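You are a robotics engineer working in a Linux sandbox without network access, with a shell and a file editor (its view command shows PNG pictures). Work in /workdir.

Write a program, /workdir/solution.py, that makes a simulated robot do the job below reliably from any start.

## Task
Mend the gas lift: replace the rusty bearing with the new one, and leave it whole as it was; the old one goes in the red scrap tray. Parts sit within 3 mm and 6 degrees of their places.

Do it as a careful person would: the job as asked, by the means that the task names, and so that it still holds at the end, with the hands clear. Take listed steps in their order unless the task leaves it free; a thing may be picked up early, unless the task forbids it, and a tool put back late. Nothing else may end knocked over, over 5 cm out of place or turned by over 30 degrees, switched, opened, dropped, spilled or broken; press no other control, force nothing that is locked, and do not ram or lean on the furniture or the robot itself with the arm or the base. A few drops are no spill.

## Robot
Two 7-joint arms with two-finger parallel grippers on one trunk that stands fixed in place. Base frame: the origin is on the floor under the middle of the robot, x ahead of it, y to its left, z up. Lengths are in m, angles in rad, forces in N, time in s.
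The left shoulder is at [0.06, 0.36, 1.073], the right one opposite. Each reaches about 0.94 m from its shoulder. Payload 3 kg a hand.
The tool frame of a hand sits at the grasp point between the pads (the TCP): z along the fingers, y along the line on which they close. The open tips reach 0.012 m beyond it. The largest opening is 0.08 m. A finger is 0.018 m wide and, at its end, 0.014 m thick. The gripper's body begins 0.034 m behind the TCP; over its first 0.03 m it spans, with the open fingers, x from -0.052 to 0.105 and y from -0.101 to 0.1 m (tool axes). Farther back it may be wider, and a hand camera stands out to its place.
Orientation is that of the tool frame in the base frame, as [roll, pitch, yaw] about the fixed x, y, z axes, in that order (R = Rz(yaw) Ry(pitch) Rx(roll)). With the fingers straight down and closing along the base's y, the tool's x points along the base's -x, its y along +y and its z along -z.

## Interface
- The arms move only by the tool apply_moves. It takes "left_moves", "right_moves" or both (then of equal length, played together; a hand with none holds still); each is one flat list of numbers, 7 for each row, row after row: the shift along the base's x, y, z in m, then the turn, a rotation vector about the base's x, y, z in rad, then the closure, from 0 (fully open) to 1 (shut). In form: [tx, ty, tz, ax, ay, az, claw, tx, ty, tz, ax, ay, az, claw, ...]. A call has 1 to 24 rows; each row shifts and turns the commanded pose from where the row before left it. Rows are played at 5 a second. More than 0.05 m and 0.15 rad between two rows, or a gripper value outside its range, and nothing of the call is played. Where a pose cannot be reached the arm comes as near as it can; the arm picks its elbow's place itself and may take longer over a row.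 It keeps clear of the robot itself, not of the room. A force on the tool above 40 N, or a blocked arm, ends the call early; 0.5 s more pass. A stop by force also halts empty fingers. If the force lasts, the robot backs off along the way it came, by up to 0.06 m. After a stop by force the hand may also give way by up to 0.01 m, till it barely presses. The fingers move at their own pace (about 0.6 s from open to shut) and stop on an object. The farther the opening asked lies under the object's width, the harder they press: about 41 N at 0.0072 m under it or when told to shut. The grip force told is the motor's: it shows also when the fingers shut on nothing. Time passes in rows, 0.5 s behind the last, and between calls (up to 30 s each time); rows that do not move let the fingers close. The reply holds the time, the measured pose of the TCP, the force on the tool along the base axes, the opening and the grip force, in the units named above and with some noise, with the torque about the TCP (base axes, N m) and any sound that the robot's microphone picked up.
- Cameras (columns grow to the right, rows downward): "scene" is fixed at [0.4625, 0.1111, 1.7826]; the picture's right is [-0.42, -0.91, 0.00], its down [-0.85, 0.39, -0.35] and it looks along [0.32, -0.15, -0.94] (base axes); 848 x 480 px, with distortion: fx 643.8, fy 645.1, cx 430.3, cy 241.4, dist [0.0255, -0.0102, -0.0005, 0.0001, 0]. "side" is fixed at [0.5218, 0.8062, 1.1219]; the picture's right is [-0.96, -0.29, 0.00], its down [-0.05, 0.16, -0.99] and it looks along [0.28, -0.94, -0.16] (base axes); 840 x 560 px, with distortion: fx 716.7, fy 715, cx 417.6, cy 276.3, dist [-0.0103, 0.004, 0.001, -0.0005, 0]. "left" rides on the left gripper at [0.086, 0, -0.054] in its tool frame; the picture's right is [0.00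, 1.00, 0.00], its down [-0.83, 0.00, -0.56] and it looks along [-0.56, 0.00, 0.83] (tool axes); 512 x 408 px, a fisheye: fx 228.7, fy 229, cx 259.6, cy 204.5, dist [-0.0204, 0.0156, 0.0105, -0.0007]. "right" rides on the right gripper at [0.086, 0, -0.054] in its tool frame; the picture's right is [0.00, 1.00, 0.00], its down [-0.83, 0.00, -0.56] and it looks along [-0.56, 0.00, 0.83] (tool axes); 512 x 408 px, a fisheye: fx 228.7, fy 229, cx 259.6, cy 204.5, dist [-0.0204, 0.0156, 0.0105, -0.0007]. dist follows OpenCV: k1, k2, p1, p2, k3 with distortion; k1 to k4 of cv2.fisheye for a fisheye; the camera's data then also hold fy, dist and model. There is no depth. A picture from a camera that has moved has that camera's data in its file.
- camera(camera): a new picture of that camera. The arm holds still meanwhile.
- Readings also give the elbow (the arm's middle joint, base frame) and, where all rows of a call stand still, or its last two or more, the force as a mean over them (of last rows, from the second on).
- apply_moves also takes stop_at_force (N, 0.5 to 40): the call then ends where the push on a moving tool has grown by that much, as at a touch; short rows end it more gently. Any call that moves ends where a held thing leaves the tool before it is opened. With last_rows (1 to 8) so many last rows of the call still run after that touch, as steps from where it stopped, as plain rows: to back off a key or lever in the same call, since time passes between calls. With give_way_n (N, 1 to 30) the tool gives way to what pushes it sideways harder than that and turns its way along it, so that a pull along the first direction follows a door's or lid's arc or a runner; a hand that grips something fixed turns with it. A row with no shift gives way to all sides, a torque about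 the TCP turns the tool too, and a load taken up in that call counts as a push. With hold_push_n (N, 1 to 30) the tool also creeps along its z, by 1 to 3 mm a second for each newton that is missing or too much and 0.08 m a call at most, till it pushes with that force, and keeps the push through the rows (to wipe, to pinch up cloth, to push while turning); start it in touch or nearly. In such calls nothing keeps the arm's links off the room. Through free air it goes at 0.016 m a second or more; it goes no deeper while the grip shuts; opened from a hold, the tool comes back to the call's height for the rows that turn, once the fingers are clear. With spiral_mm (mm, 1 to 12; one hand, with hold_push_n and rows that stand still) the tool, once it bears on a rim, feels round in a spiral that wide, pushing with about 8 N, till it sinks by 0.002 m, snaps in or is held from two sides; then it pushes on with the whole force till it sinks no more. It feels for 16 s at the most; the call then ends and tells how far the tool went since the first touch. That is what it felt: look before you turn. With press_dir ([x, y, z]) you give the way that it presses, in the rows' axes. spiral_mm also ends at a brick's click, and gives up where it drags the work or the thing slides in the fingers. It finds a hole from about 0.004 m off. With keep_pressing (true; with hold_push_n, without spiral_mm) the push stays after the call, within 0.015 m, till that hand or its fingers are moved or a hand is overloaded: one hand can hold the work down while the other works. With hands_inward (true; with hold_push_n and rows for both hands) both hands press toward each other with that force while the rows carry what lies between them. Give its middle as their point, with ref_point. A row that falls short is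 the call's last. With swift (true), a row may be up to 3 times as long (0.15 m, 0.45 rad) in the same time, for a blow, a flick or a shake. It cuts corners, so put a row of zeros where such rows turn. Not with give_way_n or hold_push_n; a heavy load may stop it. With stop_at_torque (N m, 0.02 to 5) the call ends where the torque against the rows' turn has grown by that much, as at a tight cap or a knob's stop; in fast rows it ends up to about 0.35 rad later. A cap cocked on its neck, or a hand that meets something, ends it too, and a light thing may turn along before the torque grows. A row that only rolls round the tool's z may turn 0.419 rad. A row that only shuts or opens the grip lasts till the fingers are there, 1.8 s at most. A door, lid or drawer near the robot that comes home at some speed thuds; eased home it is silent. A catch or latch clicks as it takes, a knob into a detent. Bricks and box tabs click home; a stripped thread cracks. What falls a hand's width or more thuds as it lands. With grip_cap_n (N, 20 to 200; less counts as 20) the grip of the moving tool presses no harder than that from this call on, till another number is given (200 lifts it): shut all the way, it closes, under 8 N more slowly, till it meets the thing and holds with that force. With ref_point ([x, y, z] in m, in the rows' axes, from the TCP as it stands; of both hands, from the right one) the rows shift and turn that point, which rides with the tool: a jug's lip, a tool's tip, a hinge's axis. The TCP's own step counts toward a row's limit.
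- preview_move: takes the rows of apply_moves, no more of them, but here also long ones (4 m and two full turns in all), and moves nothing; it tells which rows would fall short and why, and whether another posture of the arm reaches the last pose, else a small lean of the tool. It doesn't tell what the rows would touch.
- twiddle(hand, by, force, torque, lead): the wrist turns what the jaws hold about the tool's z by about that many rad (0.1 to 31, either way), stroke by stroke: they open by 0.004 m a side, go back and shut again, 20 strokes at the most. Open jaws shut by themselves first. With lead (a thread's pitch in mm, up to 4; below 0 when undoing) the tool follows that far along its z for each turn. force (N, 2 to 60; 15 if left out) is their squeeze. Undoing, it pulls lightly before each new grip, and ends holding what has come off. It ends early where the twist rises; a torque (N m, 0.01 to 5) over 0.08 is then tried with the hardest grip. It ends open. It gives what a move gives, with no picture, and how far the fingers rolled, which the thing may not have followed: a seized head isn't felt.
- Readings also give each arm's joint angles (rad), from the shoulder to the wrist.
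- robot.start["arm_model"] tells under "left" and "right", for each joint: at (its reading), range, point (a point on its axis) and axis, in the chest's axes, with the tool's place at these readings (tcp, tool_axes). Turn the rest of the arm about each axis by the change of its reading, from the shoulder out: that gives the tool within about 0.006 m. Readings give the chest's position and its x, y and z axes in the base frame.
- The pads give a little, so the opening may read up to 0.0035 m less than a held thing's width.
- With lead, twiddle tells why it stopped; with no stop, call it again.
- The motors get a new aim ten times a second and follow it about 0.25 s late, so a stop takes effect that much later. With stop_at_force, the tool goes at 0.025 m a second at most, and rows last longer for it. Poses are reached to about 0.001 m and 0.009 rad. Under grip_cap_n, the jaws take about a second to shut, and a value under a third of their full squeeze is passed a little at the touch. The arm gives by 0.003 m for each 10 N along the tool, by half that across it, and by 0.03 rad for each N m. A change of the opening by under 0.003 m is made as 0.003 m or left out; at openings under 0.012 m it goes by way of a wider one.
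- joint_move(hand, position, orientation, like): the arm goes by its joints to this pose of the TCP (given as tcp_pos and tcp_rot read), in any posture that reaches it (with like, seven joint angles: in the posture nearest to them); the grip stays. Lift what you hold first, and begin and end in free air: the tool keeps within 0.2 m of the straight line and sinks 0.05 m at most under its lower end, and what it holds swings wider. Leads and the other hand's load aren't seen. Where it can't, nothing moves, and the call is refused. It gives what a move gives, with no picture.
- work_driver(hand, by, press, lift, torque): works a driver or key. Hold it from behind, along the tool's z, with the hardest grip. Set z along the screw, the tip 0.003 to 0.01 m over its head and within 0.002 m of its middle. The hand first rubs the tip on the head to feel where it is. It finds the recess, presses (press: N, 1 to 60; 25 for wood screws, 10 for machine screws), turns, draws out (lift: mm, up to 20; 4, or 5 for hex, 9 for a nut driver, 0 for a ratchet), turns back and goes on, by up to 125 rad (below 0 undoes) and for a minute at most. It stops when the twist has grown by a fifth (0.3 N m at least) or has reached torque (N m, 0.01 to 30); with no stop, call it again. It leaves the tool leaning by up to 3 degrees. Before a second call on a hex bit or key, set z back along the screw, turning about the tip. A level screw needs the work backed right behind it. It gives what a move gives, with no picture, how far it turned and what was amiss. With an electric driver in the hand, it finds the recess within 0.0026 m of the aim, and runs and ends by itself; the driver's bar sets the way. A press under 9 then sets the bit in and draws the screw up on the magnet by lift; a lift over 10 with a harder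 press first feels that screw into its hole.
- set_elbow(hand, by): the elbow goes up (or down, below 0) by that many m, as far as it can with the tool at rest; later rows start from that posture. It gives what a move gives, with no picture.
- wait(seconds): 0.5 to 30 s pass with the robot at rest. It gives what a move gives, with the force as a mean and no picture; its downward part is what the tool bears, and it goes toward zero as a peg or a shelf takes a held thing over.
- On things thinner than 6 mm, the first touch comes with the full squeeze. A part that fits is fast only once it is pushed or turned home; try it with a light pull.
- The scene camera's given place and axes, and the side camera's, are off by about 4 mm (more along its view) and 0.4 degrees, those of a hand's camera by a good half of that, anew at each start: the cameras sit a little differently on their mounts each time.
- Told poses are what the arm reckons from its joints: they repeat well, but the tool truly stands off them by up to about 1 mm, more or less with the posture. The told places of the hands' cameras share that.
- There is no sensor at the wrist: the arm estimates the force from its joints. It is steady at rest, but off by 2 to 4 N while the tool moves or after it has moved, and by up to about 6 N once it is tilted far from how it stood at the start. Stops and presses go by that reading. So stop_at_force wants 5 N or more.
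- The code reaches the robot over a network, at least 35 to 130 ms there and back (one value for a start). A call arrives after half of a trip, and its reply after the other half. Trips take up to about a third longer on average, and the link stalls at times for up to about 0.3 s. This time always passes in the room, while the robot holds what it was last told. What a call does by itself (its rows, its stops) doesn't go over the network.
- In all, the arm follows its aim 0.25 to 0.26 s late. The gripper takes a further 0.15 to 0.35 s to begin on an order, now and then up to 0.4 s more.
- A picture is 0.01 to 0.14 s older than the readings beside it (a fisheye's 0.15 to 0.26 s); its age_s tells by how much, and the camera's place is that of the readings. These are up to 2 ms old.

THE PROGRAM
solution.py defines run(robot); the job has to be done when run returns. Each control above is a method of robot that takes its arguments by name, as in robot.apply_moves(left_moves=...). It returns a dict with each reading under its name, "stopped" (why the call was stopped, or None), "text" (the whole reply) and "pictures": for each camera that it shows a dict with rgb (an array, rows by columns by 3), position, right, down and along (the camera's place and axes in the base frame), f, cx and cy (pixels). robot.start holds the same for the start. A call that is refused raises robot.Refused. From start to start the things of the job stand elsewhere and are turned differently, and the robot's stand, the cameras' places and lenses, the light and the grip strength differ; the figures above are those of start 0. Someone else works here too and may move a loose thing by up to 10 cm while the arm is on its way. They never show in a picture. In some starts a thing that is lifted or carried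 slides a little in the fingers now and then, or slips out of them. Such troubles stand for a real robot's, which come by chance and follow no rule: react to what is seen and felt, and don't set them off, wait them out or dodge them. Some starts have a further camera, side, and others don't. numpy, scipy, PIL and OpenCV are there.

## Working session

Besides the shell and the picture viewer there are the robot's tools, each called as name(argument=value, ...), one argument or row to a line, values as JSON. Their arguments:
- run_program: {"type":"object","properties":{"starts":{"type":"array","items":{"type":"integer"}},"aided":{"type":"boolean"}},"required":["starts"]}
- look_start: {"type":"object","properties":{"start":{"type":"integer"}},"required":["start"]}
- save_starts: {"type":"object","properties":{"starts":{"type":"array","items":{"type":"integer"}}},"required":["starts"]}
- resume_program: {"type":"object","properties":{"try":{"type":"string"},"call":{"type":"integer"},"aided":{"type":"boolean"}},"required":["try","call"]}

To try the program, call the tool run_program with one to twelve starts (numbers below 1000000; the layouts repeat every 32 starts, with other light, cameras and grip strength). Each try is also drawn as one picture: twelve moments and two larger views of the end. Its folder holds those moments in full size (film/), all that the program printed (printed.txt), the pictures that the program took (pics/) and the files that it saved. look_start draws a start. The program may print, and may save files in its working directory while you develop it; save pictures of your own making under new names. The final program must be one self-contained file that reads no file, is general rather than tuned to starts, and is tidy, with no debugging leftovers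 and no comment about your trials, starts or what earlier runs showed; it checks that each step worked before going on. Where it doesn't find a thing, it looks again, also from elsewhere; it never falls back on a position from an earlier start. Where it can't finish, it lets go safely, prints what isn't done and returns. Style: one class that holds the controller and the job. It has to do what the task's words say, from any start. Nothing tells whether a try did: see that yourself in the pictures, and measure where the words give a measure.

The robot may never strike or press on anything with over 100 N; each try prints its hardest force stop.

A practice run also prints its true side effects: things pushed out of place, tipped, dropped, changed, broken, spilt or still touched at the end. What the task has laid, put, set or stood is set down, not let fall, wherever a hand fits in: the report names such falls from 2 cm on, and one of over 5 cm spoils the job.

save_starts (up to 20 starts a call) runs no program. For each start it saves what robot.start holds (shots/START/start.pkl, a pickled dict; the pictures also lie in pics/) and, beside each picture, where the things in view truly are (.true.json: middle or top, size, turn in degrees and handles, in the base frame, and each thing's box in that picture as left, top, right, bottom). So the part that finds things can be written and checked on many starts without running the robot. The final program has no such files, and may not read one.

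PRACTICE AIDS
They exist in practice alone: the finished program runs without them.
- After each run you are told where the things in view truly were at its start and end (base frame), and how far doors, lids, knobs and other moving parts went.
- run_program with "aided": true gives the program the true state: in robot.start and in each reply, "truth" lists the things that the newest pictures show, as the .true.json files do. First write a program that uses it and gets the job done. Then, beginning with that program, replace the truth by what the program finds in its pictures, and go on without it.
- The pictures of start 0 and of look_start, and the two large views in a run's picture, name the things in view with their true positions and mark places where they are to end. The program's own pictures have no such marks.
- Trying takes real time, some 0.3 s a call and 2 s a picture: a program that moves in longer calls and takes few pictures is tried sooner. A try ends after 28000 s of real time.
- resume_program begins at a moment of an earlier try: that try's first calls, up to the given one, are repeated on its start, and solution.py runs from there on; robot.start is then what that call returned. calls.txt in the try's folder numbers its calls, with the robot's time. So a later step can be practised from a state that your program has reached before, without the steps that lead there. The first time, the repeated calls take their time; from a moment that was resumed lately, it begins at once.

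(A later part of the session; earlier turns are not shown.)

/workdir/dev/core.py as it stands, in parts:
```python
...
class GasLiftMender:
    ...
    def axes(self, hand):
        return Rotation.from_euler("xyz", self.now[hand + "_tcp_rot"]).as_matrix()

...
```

run_program(
  starts=[1,2],
  aided=true,
)

```text
start 1: the program ran to its end; ended at 233 s after 155 calls; force stops 0; side effects: none; picture: runs/012_start1/film.png
truly, at the start (base frame, m): clamped gas cylinder middle [0.694, 0.143, 0.834], turned -119.0 degrees; new bearing middle [0.659, -0.128, 0.755], turned -135.0 degrees; lift column middle [0.694, 0.143, 0.851], turned -119.0 degrees; nylon washer middle [0.694, 0.143, 0.908], turned -119.0 degrees; retaining cap middle [0.694, 0.143, 0.921], turned -119.0 degrees; red scrap tray top [0.746, -0.12, 0.753], turned -89.0 degrees; scrap tray middle [0.746, -0.12, 0.76], turned -89.0 degrees
truly, at the end (base frame, m): clamped gas cylinder middle [0.694, 0.143, 0.834], turned -119.0 degrees; new bearing middle [0.695, 0.144, 0.893], turned -128.0 degrees; lift column middle [0.695, 0.143, 0.851], turned -121.0 degrees; nylon washer middle [0.694, 0.143, 0.908], turned -120.0 degrees; retaining cap middle [0.694, 0.143, 0.921], turned -134.0 degrees; rusty bearing middle [0.746, -0.117, 0.759], turned -132.0 degrees; red scrap tray top [0.746, -0.12, 0.753], turned -89.0 degrees
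board [0.717      0.095      1.58824962] leaflet [1.018, 0.079, 0.873] -85.0
   t=25 left [0.6947 0.1436 0.9632] F [-0.2, 1.2, -0.3] ['heard: pop']  
   t=153 left [0.6949 0.1437 0.903 ] F [-0.2, 0.6, 1.6] [] SPIRAL stopped in row 3 (left hand): it sank and bears again, or is held from two sides; the commanded pose
   t=224 left [0.6943 0.1434 0.927 ] F [-7.4, 4.9, 24.7] ['heard: snap']  
DONE 232.6 1.811492241

start 2: the program ran to its end; ended at 236 s after 160 calls; force stops 0; side effects: none; picture: runs/012_start2/film.png
truly, at the start (base frame, m): clamped gas cylinder middle [0.762, 0.032, 0.834], turned -133.0 degrees; new bearing middle [0.683, -0.102, 0.755], turned 102.0 degrees; lift column middle [0.762, 0.032, 0.851], turned -133.0 degrees; nylon washer middle [0.762, 0.032, 0.908], turned -133.0 degrees; retaining cap middle [0.762, 0.032, 0.921], turned -133.0 degrees; red scrap tray top [0.771, -0.161, 0.753], turned -89.0 degrees
truly, at the end (base frame, m): clamped gas cylinder middle [0.762, 0.032, 0.834], turned -133.0 degrees; new bearing middle [0.761, 0.033, 0.893], turned 116.0 degrees; lift column middle [0.761, 0.032, 0.851], turned -131.0 degrees; nylon washer middle [0.762, 0.033, 0.908], turned -133.0 degrees; retaining cap middle [0.762, 0.032, 0.921], turned -147.0 degrees; rusty bearing middle [0.772, -0.16, 0.759], turned -134.0 degrees; red scrap tray top [0.771, -0.161, 0.753], turned -89.0 degrees
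board [0.741      0.053      1.58824962] leaflet [1.021, 0.118, 0.873] -90.0
   t=25 left [0.7621 0.0311 0.9626] F [1.7, 1.5, -1.4] ['heard: pop']  
   t=146 left [0.7626 0.0325 0.9019] F [0.9, 2.2, 1.5] [] SPIRAL stopped in row 3 (left hand): it sank and bears again, or is held from two sides; the commanded pose
   t=180 left [0.7615 0.0319 0.8911] F [0.4, 0.5, -1.9] [] SPIRAL stopped in row 3 (left hand): it sank and bears again, or is held from two sides; the commanded pose
   t=202 left [0.7611 0.0332 0.9187] F [0.6, 0.9, -0.2] [] SPIRAL stopped in row 3 (left hand): it sank and bears again, or is held from two sides; the commanded pose
   t=228 left [0.7622 0.0322 0.9265] F [-10.2, 6.7, 29.1] ['heard: snap']  
DONE 236.3 1.918132827
```

run_program(
  starts=[3,4,5,6,7,8,9,10],
  aided=true,
)

```text
start 3: the program ran to its end; ended at 252 s after 157 calls; force stops 0; side effects: none; picture: runs/013_start3/film.png
truly, at the start (base frame, m): clamped gas cylinder middle [0.764, 0.148, 0.834], turned -65.0 degrees; new bearing middle [0.715, -0.048, 0.755], turned -108.0 degrees; lift column middle [0.764, 0.148, 0.851], turned -65.0 degrees; nylon washer middle [0.764, 0.148, 0.908], turned -65.0 degrees; retaining cap middle [0.764, 0.148, 0.921], turned -65.0 degrees; red scrap tray top [0.786, -0.12, 0.753], turned -92.0 degrees
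truly, at the end (base frame, m): clamped gas cylinder middle [0.764, 0.148, 0.834], turned -65.0 degrees; new bearing middle [0.764, 0.148, 0.893], turned -95.0 degrees; lift column middle [0.765, 0.148, 0.851], turned -62.0 degrees; nylon washer middle [0.764, 0.148, 0.908], turned -53.0 degrees; retaining cap middle [0.764, 0.148, 0.921], turned -80.0 degrees; rusty bearing middle [0.786, -0.123, 0.759], turned -75.0 degrees; red scrap tray top [0.786, -0.12, 0.753], turned -92.0 degrees
board [0.77       0.096      1.53588974] leaflet [1.067, 0.113, 0.873] -83.0
   t=26 left [0.764  0.1473 0.9616] F [-1.5, -1.4, -0.6] ['heard: pop']  
   t=154 left [0.7645 0.1486 0.9023] F [-1.0, -3.1, 2.4] [] SPIRAL stopped in row 3 (left hand): it sank and bears again, or is held from two sides; the commanded pose
   t=191 left [0.7636 0.1488 0.8919] F [-3.9, -0.2, 0.0] [] SPIRAL stopped in row 3 (left hand): it sank and bears again, or is held from two sides; the commanded pose
   t=218 left [0.7661 0.1477 0.9182] F [-1.4, -0.4, 1.6] [] SPIRAL stopped in row 3 (left hand): it sank and bears again, or is held from two sides; the commanded pose
   t=244 left [0.7639 0.1483 0.9271] F [-7.5, 2.5, 25.6] ['heard: snap']  
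DONE 252.4 1.823853968

start 4: the program ran to its end; ended at 98 s after 63 calls; force stops 0; side effects: lift bearing old was dropped, not set down; picture: runs/013_start4/film.png
truly, at the start (base frame, m): clamped gas cylinder middle [0.687, 0.248, 0.834], turned -141.0 degrees; new bearing middle [0.668, 0.049, 0.755], turned -13.0 degrees; lift column middle [0.687, 0.248, 0.851], turned -141.0 degrees; nylon washer middle [0.687, 0.248, 0.908], turned -141.0 degrees; retaining cap middle [0.687, 0.248, 0.921], turned -141.0 degrees; red scrap tray top [0.742, 0.003, 0.753], turned -89.0 degrees
truly, at the end (base frame, m): clamped gas cylinder middle [0.687, 0.248, 0.834], turned -141.0 degrees; rubber bumper middle [0.687, 0.248, 0.875], turned -141.0 degrees; brass spacer middle [0.687, 0.248, 0.885], turned -141.0 degrees; new bearing middle [0.668, 0.049, 0.755], turned -13.0 degrees; lift column middle [0.752, 0.389, 0.801], turned -129.0 degrees; nylon washer middle [0.622, 0.397, 0.753], turned -128.0 degrees; retaining cap middle [0.682, 0.408, 0.757], turned -142.0 degrees; rusty bearing middle [0.74, 0.117, 0.755], turned 71.0 degrees; red scrap tray top [0.742, 0.003, 0.753], turned -89.0 degrees
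board [0.714      0.218      1.58824962] leaflet [1.015, 0.2, 0.873] -90.0
   t=26 left [0.6883 0.2482 0.9644] F [-1.2, 0.8, -0.4] ['heard: pop']  
   t=89 left [0.7271 0.0752 0.9504] F [-1.2, 0.6, 0.3] ['heard: thud']  stopped in row 7 (left hand): the held thing left the tool; the commanded pose is now the measured o
rusty bearing: stopped in row 7 (left hand): the held thing left the tool; the commanded pose is now the measured one
   AFTER rusty bearing [0.74  0.117 0.755] tilt 180 from rod 0.141
STUCK lying

start 5: the program ran to its end; ended at 207 s after 129 calls; force stops 0; side effects: lift clip is still touched; picture: runs/013_start5/film.png
truly, at the start (base frame, m): clamped gas cylinder middle [0.749, 0.125, 0.834], turned -130.0 degrees; new bearing middle [0.65, -0.061, 0.755], turned -48.0 degrees; lift column middle [0.749, 0.125, 0.851], turned -130.0 degrees; nylon washer middle [0.749, 0.125, 0.908], turned -130.0 degrees; retaining cap middle [0.749, 0.125, 0.921], turned -130.0 degrees; red scrap tray top [0.759, -0.079, 0.753], turned -92.0 degrees
truly, at the end (base frame, m): clamped gas cylinder middle [0.749, 0.125, 0.834], turned -130.0 degrees; new bearing middle [0.749, 0.125, 0.893], turned -26.0 degrees; lift column middle [0.749, 0.125, 0.851], turned -124.0 degrees; nylon washer middle [0.749, 0.125, 0.908], turned -129.0 degrees; retaining cap middle [0.749, 0.125, 0.922], turned -147.0 degrees; rusty bearing middle [0.759, -0.079, 0.759], turned -142.0 degrees; red scrap tray top [0.759, -0.079, 0.753], turned -92.0 degrees; gas lift parts board middle [0.743, 0.137, 0.744], turned -92.0 degrees; scrap tray middle [0.759, -0.079, 0.76], turned -92.0 degrees; leaflet middle [1.015, 0.2, 0.873], turned -90.0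 degrees
board [0.743      0.137      1.53588974] leaflet [1.015, 0.2, 0.873] -90.0
   t=27 left [0.7484 0.1261 0.9642] F [-1.8, 0.5, -2.2] ['heard: pop']  
   t=116 left [0.7479 0.1257 0.9017] F [-0.6, 1.7, -1.1] [] SPIRAL stopped in row 3 (left hand): it sank and bears again, or is held from two sides; the commanded pose
   GRIP cap False [-0.1  0.7  2.9] tilt 2
   t=188 left [0.748  0.1255 0.9311] F [-1.4, 0.4, 0.2] [] SPIRAL stopped in row 3 (left hand): it sank and bears again, or is held from two sides; the commanded pose
   t=193 left [0.7487 0.1255 0.9309] F [-4.7, 1.1, 1.0] [] SPIRAL stopped in row 3 (left hand): it sank and bears again, or is held from two sides; the commanded pose
   t=199 left [0.7478 0.1253 0.931 ] F [-1.4, -0.2, 0.1] [] SPIRAL stopped in row 3 (left hand): it sank and bears again, or is held from two sides; the commanded pose
   t=204 left [0.7486 0.1253 0.9311] F [-4.9, 1.4, 1.7] [] SPIRAL stopped in row 3 (left hand): it sank and bears again, or is held from two sides; the commanded pose
cap: the cap does not go onto the rod
STUCK holding

start 6: the program ran to its end; ended at 252 s after 171 calls; force stops 0; side effects: none; picture: runs/013_start6/film.png
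truly, at the start (base frame, m): clamped gas cylinder middle [0.797, 0.134, 0.834], turned -90.0 degrees; new bearing middle [0.718, -0.172, 0.755], turned 77.0 degrees; lift column middle [0.797, 0.134, 0.851], turned -90.0 degrees; nylon washer middle [0.797, 0.134, 0.908], turned -90.0 degrees; retaining cap middle [0.797, 0.134, 0.921], turned -90.0 degrees; red scrap tray top [0.803, -0.093, 0.753], turned -97.0 degrees; scrap tray middle [0.803, -0.093, 0.76], turned -97.0 degrees
truly, at the end (base frame, m): clamped gas cylinder middle [0.797, 0.134, 0.834], turned -90.0 degrees; new bearing middle [0.797, 0.134, 0.893], turned 89.0 degrees; lift column middle [0.797, 0.134, 0.851], turned -91.0 degrees; nylon washer middle [0.796, 0.134, 0.908], turned -91.0 degrees; retaining cap middle [0.797, 0.134, 0.921], turned -105.0 degrees; rusty bearing middle [0.804, -0.095, 0.759], turned -95.0 degrees; red scrap tray top [0.803, -0.093, 0.753], turned -97.0 degrees
board [0.8        0.045      1.60570291] leaflet [1.065, 0.05, 0.873] -90.0
   t=28 left [0.797  0.1334 0.9629] F [-1.1, -0.4, -1.4] ['heard: pop']  
   t=166 left [0.7966 0.1325 0.9025] F [1.0, -1.2, 2.5] [] SPIRAL stopped in row 3 (left hand): it sank and bears again, or is held from two sides; the commanded pose
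   t=219 left [0.7969 0.1327 0.9184] F [1.7, -2.1, 1.9] [] SPIRAL stopped in row 3 (left hand): it sank and bears again, or is held from two sides; the commanded pose
   t=244 left [0.7968 0.133  0.9263] F [-11.2, 0.6, 20.5] ['heard: snap']  
DONE 252.2 2.04514091

start 7: the program ran to its end; ended at 230 s after 155 calls; force stops 0; side effects: none; picture: runs/013_start7/film.png
truly, at the start (base frame, m): clamped gas cylinder middle [0.722, 0.105, 0.834], turned -114.0 degrees; new bearing middle [0.673, -0.03, 0.755], turned 2.0 degrees; lift column middle [0.722, 0.105, 0.851], turned -114.0 degrees; nylon washer middle [0.722, 0.105, 0.908], turned -114.0 degrees; retaining cap middle [0.722, 0.105, 0.921], turned -114.0 degrees; red scrap tray top [0.756, -0.115, 0.753], turned -88.0 degrees
truly, at the end (base frame, m): clamped gas cylinder middle [0.722, 0.105, 0.834], turned -114.0 degrees; new bearing middle [0.722, 0.105, 0.893], turned -21.0 degrees; lift column middle [0.722, 0.105, 0.851], turned -115.0 degrees; nylon washer middle [0.722, 0.105, 0.908], turned -114.0 degrees; retaining cap middle [0.722, 0.105, 0.921], turned -129.0 degrees; rusty bearing middle [0.757, -0.113, 0.759], turned -123.0 degrees; red scrap tray top [0.756, -0.113, 0.753], turned -88.0 degrees
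board [0.725      0.099      1.60570291] leaflet [1.015, 0.1, 0.873] -90.0
   t=27 left [0.7204 0.105  0.9628] F [-0.8, 1.4, 2.6] ['heard: pop']  
   t=222 left [0.7206 0.1056 0.9268] F [-4.2, 5.8, 26.2] ['heard: snap']  
DONE 229.8 1.682115747

start 8: the program ran to its end; ended at 245 s after 155 calls; force stops 0; side effects: none; picture: runs/013_start8/film.png
truly, at the start (base frame, m): clamped gas cylinder middle [0.763, 0.055, 0.834], turned -72.0 degrees; new bearing middle [0.678, -0.108, 0.755], turned -171.0 degrees; lift column middle [0.763, 0.055, 0.851], turned -72.0 degrees; nylon washer middle [0.763, 0.055, 0.908], turned -72.0 degrees; retaining cap middle [0.763, 0.055, 0.921], turned -72.0 degrees; red scrap tray top [0.78, -0.136, 0.753], turned -90.0 degrees
truly, at the end (base frame, m): clamped gas cylinder middle [0.763, 0.055, 0.834], turned -72.0 degrees; new bearing middle [0.763, 0.056, 0.893], turned -159.0 degrees; lift column middle [0.763, 0.056, 0.851], turned -71.0 degrees; nylon washer middle [0.763, 0.055, 0.908], turned -67.0 degrees; retaining cap middle [0.763, 0.055, 0.921], turned -86.0 degrees; rusty bearing middle [0.782, -0.136, 0.759], turned -66.0 degrees; red scrap tray top [0.78, -0.135, 0.753], turned -90.0 degrees
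board [0.755      0.079      1.57079633] leaflet [1.015, 0.1, 0.873] -90.0
   t=28 left [0.7635 0.0534 0.9632] F [1.3, 0.2, -1.7] ['heard: pop']  
   t=157 left [0.7647 0.055  0.9027] F [0.4, 1.5, 1.2] [] SPIRAL stopped in row 3 (left hand): it sank and bears again, or is held from two sides; the commanded pose
   t=231 left [0.7626 0.0551 0.9281] F [2.4, 2.0, 0.6] [] SPIRAL stopped in row 3 (left hand): it sank and bears again, or is held from two sides; the commanded pose
   t=236 left [0.7633 0.0551 0.9266] F [-0.8, 3.6, 16.9] ['heard: snap']  
DONE 244.6 1.690430908

start 9: the program ran to its end; ended at 234 s after 156 calls; force stops 0; side effects: none; picture: runs/013_start9/film.png
truly, at the start (base frame, m): clamped gas cylinder middle [0.757, 0.144, 0.834], turned -104.0 degrees; new bearing middle [0.655, -0.164, 0.755], turned -59.0 degrees; lift column middle [0.757, 0.144, 0.851], turned -104.0 degrees; nylon washer middle [0.757, 0.144, 0.908], turned -104.0 degrees; retaining cap middle [0.757, 0.144, 0.921], turned -104.0 degrees; red scrap tray top [0.767, -0.147, 0.753], turned -91.0 degrees
truly, at the end (base frame, m): clamped gas cylinder middle [0.757, 0.144, 0.834], turned -104.0 degrees; new bearing middle [0.757, 0.144, 0.893], turned -34.0 degrees; lift column middle [0.757, 0.143, 0.851], turned -103.0 degrees; nylon washer middle [0.757, 0.143, 0.908], turned -105.0 degrees; retaining cap middle [0.757, 0.144, 0.921], turned -119.0 degrees; rusty bearing middle [0.768, -0.148, 0.759], turned -116.0 degrees; red scrap tray top [0.767, -0.147, 0.753], turned -91.0 degrees
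board [0.747      0.068      1.55334303] leaflet [1.018, 0.043, 0.873] -90.0
   t=25 left [0.7579 0.1448 0.9644] F [0.6, -1.9, -0.3] ['heard: pop']  
   GRIP new bearing False [-0.2 -1.5 -0.7] tilt 1
   t=150 left [0.7581 0.1438 0.9019] F [1.6, -0.2, 1.4] [] SPIRAL stopped in row 3 (left hand): it sank and bears again, or is held from two sides; the commanded pose
   t=222 left [0.7571 0.1438 0.9281] F [-1.0, -2.2, 1.5] [] SPIRAL stopped in row 3 (left hand): it sank and bears again, or is held from two sides; the commanded pose
   t=227 left [0.7566 0.1436 0.9268] F [-9.5, 0.2, 21.6] ['heard: snap']  
DONE 234.4 1.833592255

start 10: the program ran to its end; ended at 242 s after 156 calls; force stops 1, the hardest at 42 N; side effects: lift washer is still touched; lift clip is still touched; picture: runs/013_start10/film.png
truly, at the start (base frame, m): clamped gas cylinder middle [0.806, 0.211, 0.834], turned -47.0 degrees; new bearing middle [0.791, 0.036, 0.755], turned -150.0 degrees; lift column middle [0.806, 0.211, 0.851], turned -47.0 degrees; nylon washer middle [0.806, 0.211, 0.908], turned -47.0 degrees; retaining cap middle [0.806, 0.211, 0.921], turned -47.0 degrees; red scrap tray top [0.859, -0.082, 0.753], turned -91.0 degrees
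truly, at the end (base frame, m): clamped gas cylinder middle [0.806, 0.211, 0.834], turned -47.0 degrees; new bearing middle [0.806, 0.211, 0.893], turned -150.0 degrees; lift column middle [0.806, 0.21, 0.851], turned -47.0 degrees; nylon washer middle [0.806, 0.211, 0.908], turned -47.0 degrees; retaining cap middle [0.806, 0.211, 0.921], turned -61.0 degrees; rusty bearing middle [0.858, -0.082, 0.759], turned -54.0 degrees; red scrap tray top [0.861, -0.082, 0.753], turned -91.0 degrees; gas lift parts board middle [0.838, 0.133, 0.744], turned -91.0 degrees; leaflet middle [1.117, 0.143, 0.873], turned -92.0 degrees; scrap tray middle [0.861, -0.082, 0.76], turned -91.0 degrees
board [0.838      0.134      1.55334303] leaflet [1.117, 0.143, 0.873] -92.0
   t=27 left [0.8075 0.2099 0.9642] F [0.2, -0.6, -0.7] ['heard: pop']  
   t=161 left [0.8069 0.2113 0.9016] F [1.5, -1.8, 3.2] [] SPIRAL stopped in row 3 (left hand): it sank and bears again, or is held from two sides; the commanded pose
   GRIP washer False [0.3 1.9 0.1] tilt 0
   GRIP cap False [-0.1  1.2 -0.1] tilt 2
   t=228 left [0.8061 0.2113 0.9268] F [-0.1, 1.5, -0.1] ['heard: snap']  stopped in row 9 (left hand): the force on the tool changed by as much as was asked; the commanded p
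   t=239 left [0.8065 0.2111 0.9256] F [-1.6, -0.2, 2.4] []  stopped in row 1 (left hand): the force on the tool passed its limit at 42 N (the readings are from 
cap: stopped in row 1 (left hand): the force on the tool passed its limit at 42 N (the readings are from after the stop); the commanded pose is now the measured one
STUCK holding
```

```bash
ls /workdir/runs/012_start1
```

```text
calls.txt
film
film.png
log.pkl
pics
printed.txt
solution.py
```

```bash
cd /workdir; cat > dev/data.py <<'EOF'
import pickle, glob, cv2, numpy as np
from scipy.spatial.transform import Rotation
np.set_printoptions(precision=4, suppress=True, linewidth=200)
def logs(pattern='runs/01[2-9]_start*/log.pkl'):
    for f in sorted(glob.glob(pattern)):
        L = pickle.load(open(f, 'rb'))
        for e in L:
            e['run'] = f.split('/')[1]
        yield f.split('/')[1], L
def pic(e):
    p = dict(e['pic']); p['rgb'] = cv2.imdecode(p.pop('png'), 1); return p
def sheet(ims, out, cols):
    h = max(i.shape[0] for i in ims); w = max(i.shape[1] for i in ims)
    W = np.zeros((h*((len(ims)+cols-1)//cols), w*min(cols, len(ims)), 3), np.uint8)
    for k, i in enumerate(ims): W[(k//cols)*h:(k//cols)*h+i.shape[0], (k%cols)*w:(k%cols)*w+i.shape[1]] = i
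    cv2.imwrite(out, W[..., ::-1])
def crop(rgb, box, s):
    return cv2.resize(rgb[box[1]:box[3], box[0]:box[2]], None, fx=s, fy=s, interpolation=cv2.INTER_CUBIC)
EOF
python3 - <<'EOF'
import sys; sys.path.insert(0,'dev')
from data import *
ims=[]
for r,L in logs():
    e=[e for e in L if e['tag']=='loose' and e['part']=='cap'][0]
    p=pic(e); print(r,len(L),p['rgb'].shape,p['f'],p['cx'],p['cy'],p['dist'],e['now']['left_gripper_width'])
    R=Rotation.from_euler('xyz',e['now']['left_tcp_rot']).as_matrix()
    print('    ',(p['position']-e['now']['left_tcp_pos'])@R, p['along']@R, p['right']@R)
    if len(ims)<6: ims.append(crop(p['rgb'],(165,200,355,350),3))
sheet(ims,'v/a.png',3)
EOF
```

```text
012_start1 33 (408, 512, 3) 228.7 259.6 204.5 [-0.0204  0.0156  0.0105 -0.0007] 0.034
     [ 0.0862 -0.0017 -0.0545] [-0.5616 -0.0009  0.8273] [-0.0016  1.     -0.    ]
012_start2 33 (408, 512, 3) 228.7 259.6 204.5 [-0.0204  0.0156  0.0105 -0.0007] 0.0337
     [ 0.0858 -0.0013 -0.0548] [-0.5603 -0.0008  0.8283] [0.0002 1.0001 0.001 ]
013_start10 32 (408, 512, 3) 228.7 259.6 204.5 [-0.0204  0.0156  0.0105 -0.0007] 0.0338
     [ 0.0885 -0.0005 -0.0544] [-0.5621  0.0011  0.827 ] [-0.0007  1.0001 -0.0018]
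013_start3 33 (408, 512, 3) 228.7 259.6 204.5 [-0.0204  0.0156  0.0105 -0.0007] 0.0339
     [ 0.0871  0.0007 -0.0545] [-0.5612  0.0002  0.8276] [0.0005 1.0001 0.0002]
013_start4 15 (408, 512, 3) 228.7 259.6 204.5 [-0.0204  0.0156  0.0105 -0.0007] 0.0341
     [ 0.0858 -0.0015 -0.0544] [-0.5628  0.0011  0.8266] [ 0.0017  1.     -0.0001]
013_start5 29 (408, 512, 3) 228.7 259.6 204.5 [-0.0204  0.0156  0.0105 -0.0007] 0.0338
     [ 0.0871 -0.0002 -0.0538] [-0.5611  0.0019  0.8278] [ 0.0018  1.     -0.0011]
013_start6 36 (408, 512, 3) 228.7 259.6 204.5 [-0.0204  0.0156  0.0105 -0.0007] 0.0337
     [ 0.0871  0.0008 -0.0544] [-0.5625  0.0001  0.8268] [-0.0014  1.     -0.001 ]
013_start7 33 (408, 512, 3) 228.7 259.6 204.5 [-0.0204  0.0156  0.0105 -0.0007] 0.0338
     [ 0.0851 -0.0016 -0.0549] [-0.5619 -0.0003  0.8273] [-0.0003  1.      0.0002]
013_start8 33 (408, 512, 3) 228.7 259.6 204.5 [-0.0204  0.0156  0.0105 -0.0007] 0.034
     [ 0.0859 -0.0014 -0.0548] [-0.5632 -0.0005  0.8263] [-0.0016  0.9999 -0.0006]
013_start9 33 (408, 512, 3) 228.7 259.6 204.5 [-0.0204  0.0156  0.0105 -0.0007] 0.034
     [ 0.0848  0.0006 -0.0548] [-0.5624  0.0005  0.8268] [-0.0015  1.     -0.0017]
```

View /workdir/v/a.png

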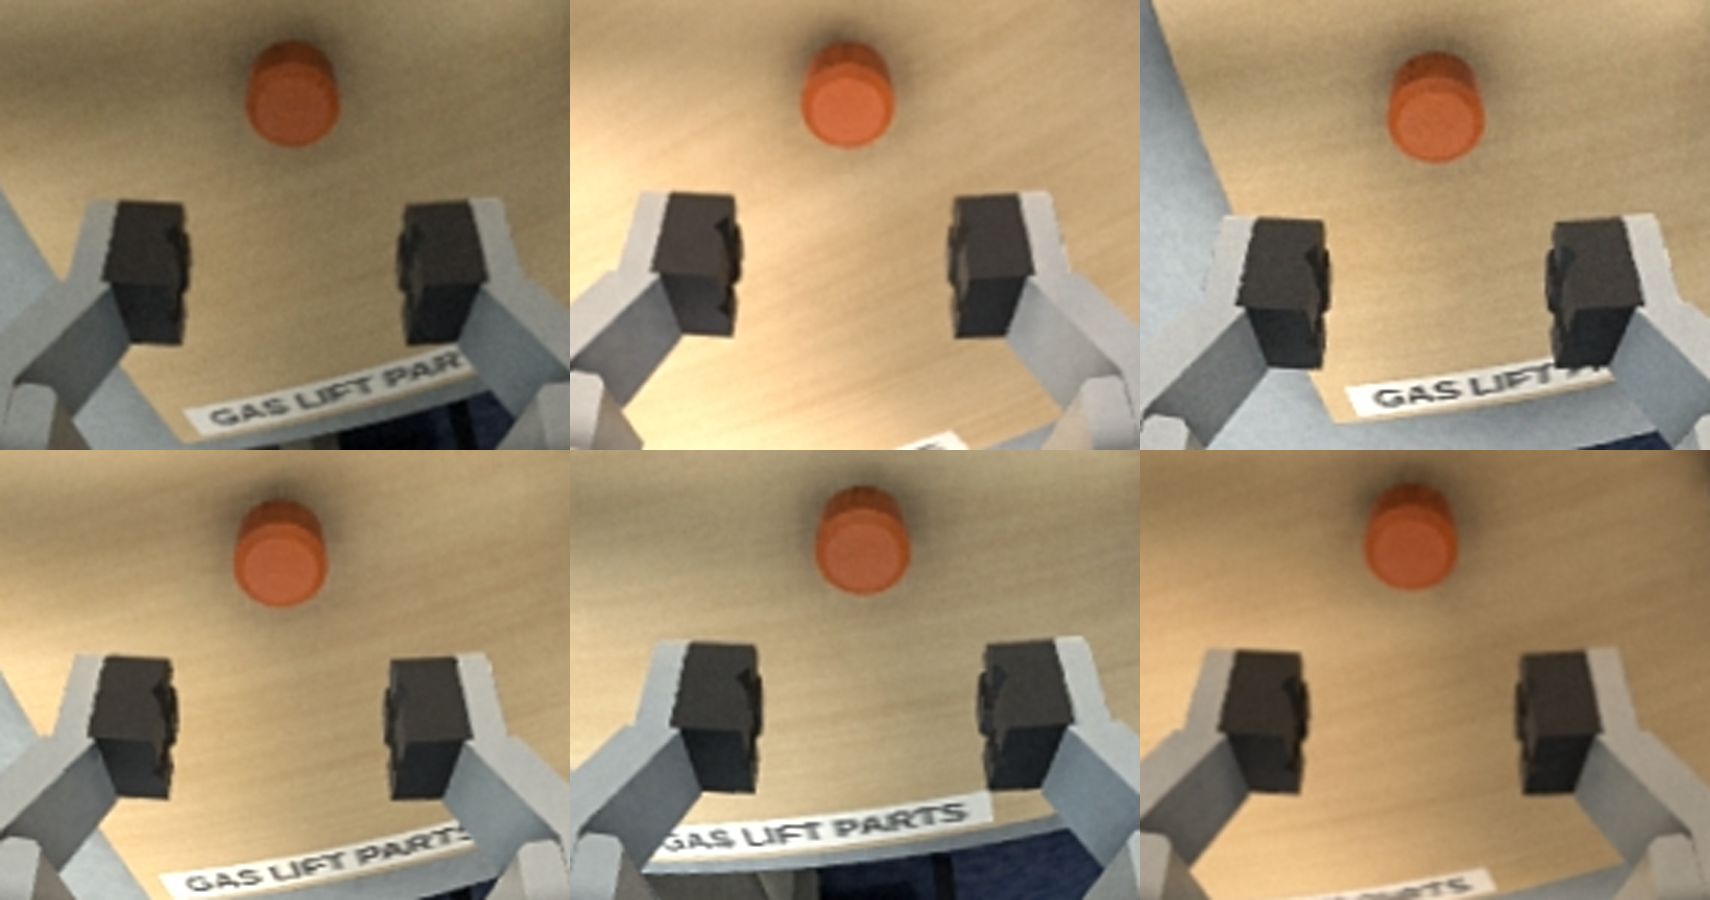

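```bash
cd /workdir; python3 - <<'EOF'
import sys; sys.path.insert(0,'dev')
from data import *
ims=[]
for r,L in list(logs())[1:9:2]:
    def first(tag,part,k=0):
        l=[e for e in L if e['tag']==tag and e['part']==part]
        return l[k] if l else None
    row=[first('loose','new bearing',-1),first('grip0','new bearing',-1),first('grip1','new bearing'),first('grip0','washer',-1),first('grip1','washer'),first('grip1','cap')]
    for i,e in enumerate(row):
        ims.append(crop(pic(e)['rgb'],(205,185,315,335),2.4) if e else np.zeros((10,10,3),np.uint8))
sheet(ims,'v/a.png',6)
EOF
```

```text
(no output)
```

View /workdir/v/a.png

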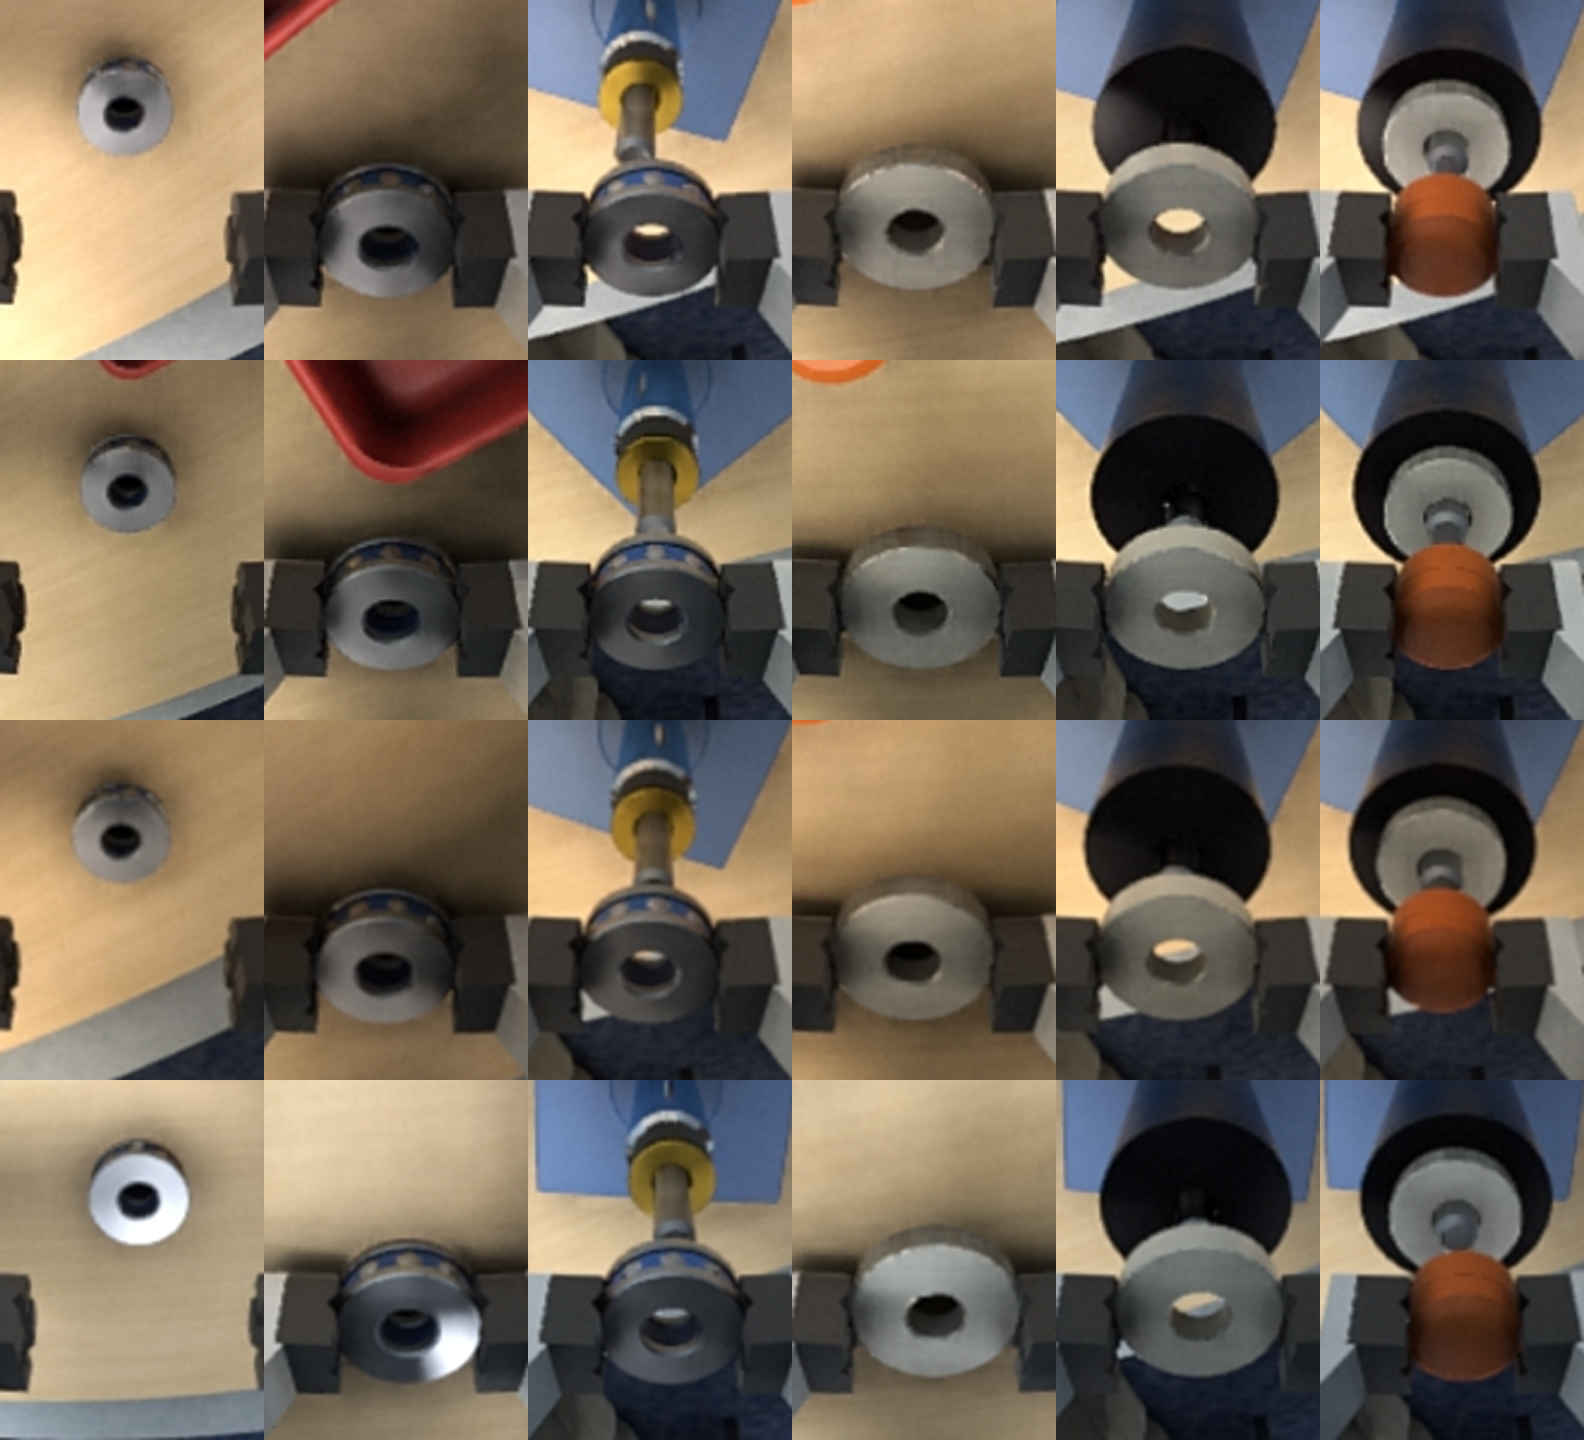

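```bash
cd /workdir; cat > dev/vis.py <<'EOF'
import itertools
import cv2, numpy as np
from collections import namedtuple
from scipy.spatial.transform import Rotation
UP = np.array([0, 0, 1.])
View = namedtuple("View", "place axes focal middle dist fisheye rgb lab")
def unit(v): return v / np.linalg.norm(v, axis=-1, keepdims=True)
def level(a): return np.array([np.cos(a), np.sin(a), 0.0])

def view_of(picture):
    rgb = cv2.GaussianBlur(picture["rgb"].astype(np.float32) / 255, (0, 0), 0.6)
    lab = cv2.cvtColor(rgb, cv2.COLOR_RGB2Lab) * np.float32([1, 1.5, 1.5])
    return View(np.array(picture["position"]), np.array([picture[k] for k in ("right", "down", "along")]),
                np.array([picture["f"], picture.get("fy", picture["f"])]), np.array([picture["cx"], picture["cy"]]),
                np.array(picture.get("dist", np.zeros(5)), float), picture.get("model") == "fisheye", rgb, lab)

def project(view, points):
    x, y, z = np.moveaxis((points - view.place) @ view.axes.T, -1, 0)
    k = view.dist
    if view.fisheye:
        across = np.hypot(x, y) + 1e-12
        angle = np.arctan2(across, z)
        scale = angle * np.polyval([k[3], k[2], k[1], k[0], 1], angle ** 2) / across
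        u, v = x * scale, y * scale
    else:
        x, y = x / z, y / z
        square = x * x + y * y
        scale = np.polyval([k[4], k[1], k[0], 1], square)
        u = x * scale + 2 * k[2] * x * y + k[3] * (square + 2 * x * x)
        v = y * scale + 2 * k[3] * x * y + k[2] * (square + 2 * y * y)
    return np.stack([u, v], -1) * view.focal + view.middle

def sample(image, pixels):
    pixels = np.float32(pixels)
    return cv2.remap(image, pixels[..., 0], pixels[..., 1], cv2.INTER_LINEAR, borderMode=cv2.BORDER_REPLICATE)

def match(view, outline, guess, spans, dark_inside=False, debug=None):
    """Fits outline(params) -> (points, tangents, shown) to the picture's edges."""
    params, spans = np.array(guess, float), np.array(spans, float)
    for coarse in (True, False, False):
        points, tangents, shown = outline(params)
        pixels = project(view, points[shown])
        along = unit(project(view, (points + 1e-4 * tangents)[shown]) - pixels)
        normals = np.column_stack([along[:, 1], -along[:, 0]])
        slopes = np.column_stack([((project(view, outline(params + 0.01 * s)[0][shown]) - pixels) * normals).sum(1) * 100
                                  for s in np.diag(spans)])
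        width = int(np.abs(slopes).sum(1).max() * 4) + 8 if coarse else 8
        offsets = np.arange(-width - 3, width + 4) / 4
        colours = sample(view.lab, pixels[:, None] + offsets[:, None] * normals[:, None])
        steps = colours[:, 6:] - colours[:, :-6]
        strength = np.maximum(steps[..., 0], 0) if dark_inside else np.linalg.norm(steps, axis=2)
        rows = np.arange(len(pixels))
        if coarse:
            counts = np.clip(np.abs(slopes).max(0) / 0.8, 1, 14).astype(int)
            grid = np.array(list(itertools.product(*(np.linspace(-1, 1, 2 * n + 1) for n in counts))))
            votes = np.tanh(strength / 14)[rows, np.rint(grid @ slopes.T * 4).astype(int) + width].mean(1)
            params += grid[np.argmax(votes - 0.02 * (grid ** 2).mean(1))] * spans
            continue
        peak = np.argmax(strength * np.exp(-(offsets[3:-3] / 2.5) ** 2), axis=1).clip(1, 2 * width - 1)
        near = np.exp(-((offsets[3:-3] - offsets[3:-3][peak, None]) / 0.8) ** 2) * strength ** 4 + 1e-9
        misses = (near * offsets[3:-3]).sum(1) / near.sum(1)
        trust = np.tanh(strength[rows, peak] / 10) ** 2
        change = np.zeros(len(params))
        for _ in range(6):
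            weight = trust / (1 + ((misses - slopes @ change) / 0.5) ** 2)
            change = np.linalg.solve(slopes.T @ (slopes * weight[:, None]) + np.eye(len(params)), slopes.T @ (weight * misses))
        params += change * spans
    rest = misses - slopes @ change
    if debug is not None: debug.update(rest=rest, trust=trust, pixels=pixels, shown=shown, normals=normals)
    return params, float(np.mean(trust * np.exp(-(rest / 0.9) ** 2)))
EOF
cat > dev/cal1.py <<'EOF'
import sys; sys.path.insert(0,'dev')
from data import *; from vis import *
from scipy.optimize import least_squares
def pad_edges(w, m):
    xa, zt, yo, zr, xb, yo2 = m
    P=[]; T=[]
    for s in (1,-1):
        h=w/2
        for a,b,n in [((xa,h+.002,zt),(xa,h+yo-.001,zt),6),((xa,h+yo2,zt-.002),(xa,h+yo,zr+.003),8),((xa-.004,h+yo,zr),(xb+.003,h+yo,zr),5),((xb,h+yo-.0015,zr),(xb,h+.002,zr),4)]:
            a=np.array(a)*[1,s,1]; b=np.array(b)*[1,s,1]
            P+=list(np.linspace(a,b,n)); T+=[unit(b-a)*s]*n
    return np.array(P),np.array(T)
def toolview(e):
    h=e['cam']; R=Rotation.from_euler('xyz',e['now'][h+'_tcp_rot']).as_matrix(); v=view_of(pic(e))
    return v._replace(place=(v.place-e['now'][h+'_tcp_pos'])@R, axes=v.axes@R), e['now'][h+'_gripper_width']
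M0=np.array([0.009,0.012,0.0085,-0.006,-0.009,0.0085])
def cal(v,w,m,dbg=None):
    P,T=pad_edges(w,m)
    return match(v,lambda q:(P+q,T,np.ones(len(P),bool)),np.zeros(3),[0.005]*3,True,dbg)
if __name__=='__main__':
    ims=[]
    for r,L in logs():
        for e in L:
            if e['cam']=='scene' or e['tag'] not in('loose','overview'): continue
            v,w=toolview(e); d={}
            q,s=cal(v,w,M0,d)
            if r.endswith(('t1','t3')): print(r,e['cam'],e['tag'],w,(q*1000).round(2),round(s,2), [d['rest'][a:b].mean().round(2) for a,b in ((0,6),(6,14),(14,19),(19,23))])
            if len(ims)<2 and e['tag']=='loose':
                im=crop(pic(e)['rgb'],(165,250,355,335),5)
                for p in d['pixels']: cv2.circle(im,tuple(np.rint((p-[165,250]+.5)*5-.5).astype(int)),1,(255,0,0),-1)
                ims.append(im)
    sheet(ims,'v/a.png',1)
EOF
python3 dev/cal1.py
```

```text
012_start1 left overview 0.08 [0.48 0.35 2.6 ] 0.5 [np.float64(-0.22), np.float64(0.03), np.float64(-0.04), np.float64(-0.83)]
012_start1 left loose 0.034 [ 1.87 -0.45 -3.34] 0.54 [np.float64(-0.17), np.float64(-0.15), np.float64(0.54), np.float64(1.04)]
012_start1 left loose 0.0443 [1.42 0.04 1.96] 0.43 [np.float64(-1.6), np.float64(0.06), np.float64(-0.06), np.float64(0.47)]
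012_start1 left loose 0.0631 [1.2  0.06 1.72] 0.52 [np.float64(0.59), np.float64(0.03), np.float64(-0.26), np.float64(0.76)]
012_start1 left loose 0.0396 [ 1.63 -0.32 -3.17] 0.5 [np.float64(-0.14), np.float64(-0.23), np.float64(0.5), np.float64(-0.17)]
012_start1 right loose 0.042 [3.16 0.65 0.02] 0.39 [np.float64(-0.08), np.float64(-0.01), np.float64(0.39), np.float64(0.06)]
012_start1 right loose 0.0397 [ 7.04 -1.32  1.1 ] 0.47 [np.float64(-0.7), np.float64(-0.02), np.float64(-1.16), np.float64(0.17)]
012_start1 left loose 0.0426 [ 0.9  -0.08  1.61] 0.45 [np.float64(0.59), np.float64(0.23), np.float64(-0.83), np.float64(0.58)]
012_start1 left loose 0.0662 [0.99 0.05 2.14] 0.53 [np.float64(-0.58), np.float64(0.01), np.float64(-0.21), np.float64(0.78)]
012_start1 left loose 0.0458 [ 1.47 -0.2  -2.24] 0.51 [np.float64(-0.27), np.float64(-0.14), np.float64(-0.54), np.float64(0.7)]
012_start1 left loose 0.0365 [1.74 0.29 1.91] 0.45 [np.float64(-1.38), np.float64(-0.08), np.float64(-1.08), np.float64(0.48)]
013_start3 left overview 0.0801 [ 0.39 -0.15  0.78] 0.53 [np.float64(0.05), np.float64(0.21), np.float64(-0.15), np.float64(-1.91)]
013_start3 left loose 0.0339 [ 1.89 -0.1   0.57] 0.46 [np.float64(-0.01), np.float64(0.2), np.float64(-1.25), np.float64(0.28)]
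013_start3 left loose 0.0445 [ 0.46 -0.16  1.29] 0.49 [np.float64(0.26), np.float64(0.32), np.float64(-0.85), np.float64(0.45)]
013_start3 left loose 0.063 [1.01 0.4  1.49] 0.55 [np.float64(0.35), np.float64(0.36), np.float64(-0.4), np.float64(0.64)]
013_start3 left loose 0.0398 [ 1.44 -0.   -3.3 ] 0.55 [np.float64(-0.06), np.float64(-0.12), np.float64(-0.67), np.float64(0.48)]
013_start3 right loose 0.042 [0.86 0.83 4.53] 0.46 [np.float64(-0.2), np.float64(-0.19), np.float64(-0.12), np.float64(1.58)]
013_start3 right loose 0.0398 [1.6  0.51 3.04] 0.45 [np.float64(-0.29), np.float64(0.31), np.float64(-1.06), np.float64(0.06)]
013_start3 left loose 0.0426 [ 1.44 -0.83 -3.03] 0.55 [np.float64(-0.1), np.float64(-0.18), np.float64(-0.03), np.float64(0.21)]
013_start3 left loose 0.0661 [0.28 0.29 1.51] 0.55 [np.float64(-0.13), np.float64(0.13), np.float64(-0.33), np.float64(0.62)]
013_start3 left loose 0.0462 [0.91 0.53 1.6 ] 0.5 [np.float64(-0.1), np.float64(0.24), np.float64(-0.76), np.float64(0.46)]
013_start3 left loose 0.0356 [ 0.94 -0.04  1.3 ] 0.46 [np.float64(1.61), np.float64(0.11), np.float64(-1.17), np.float64(0.36)]
```

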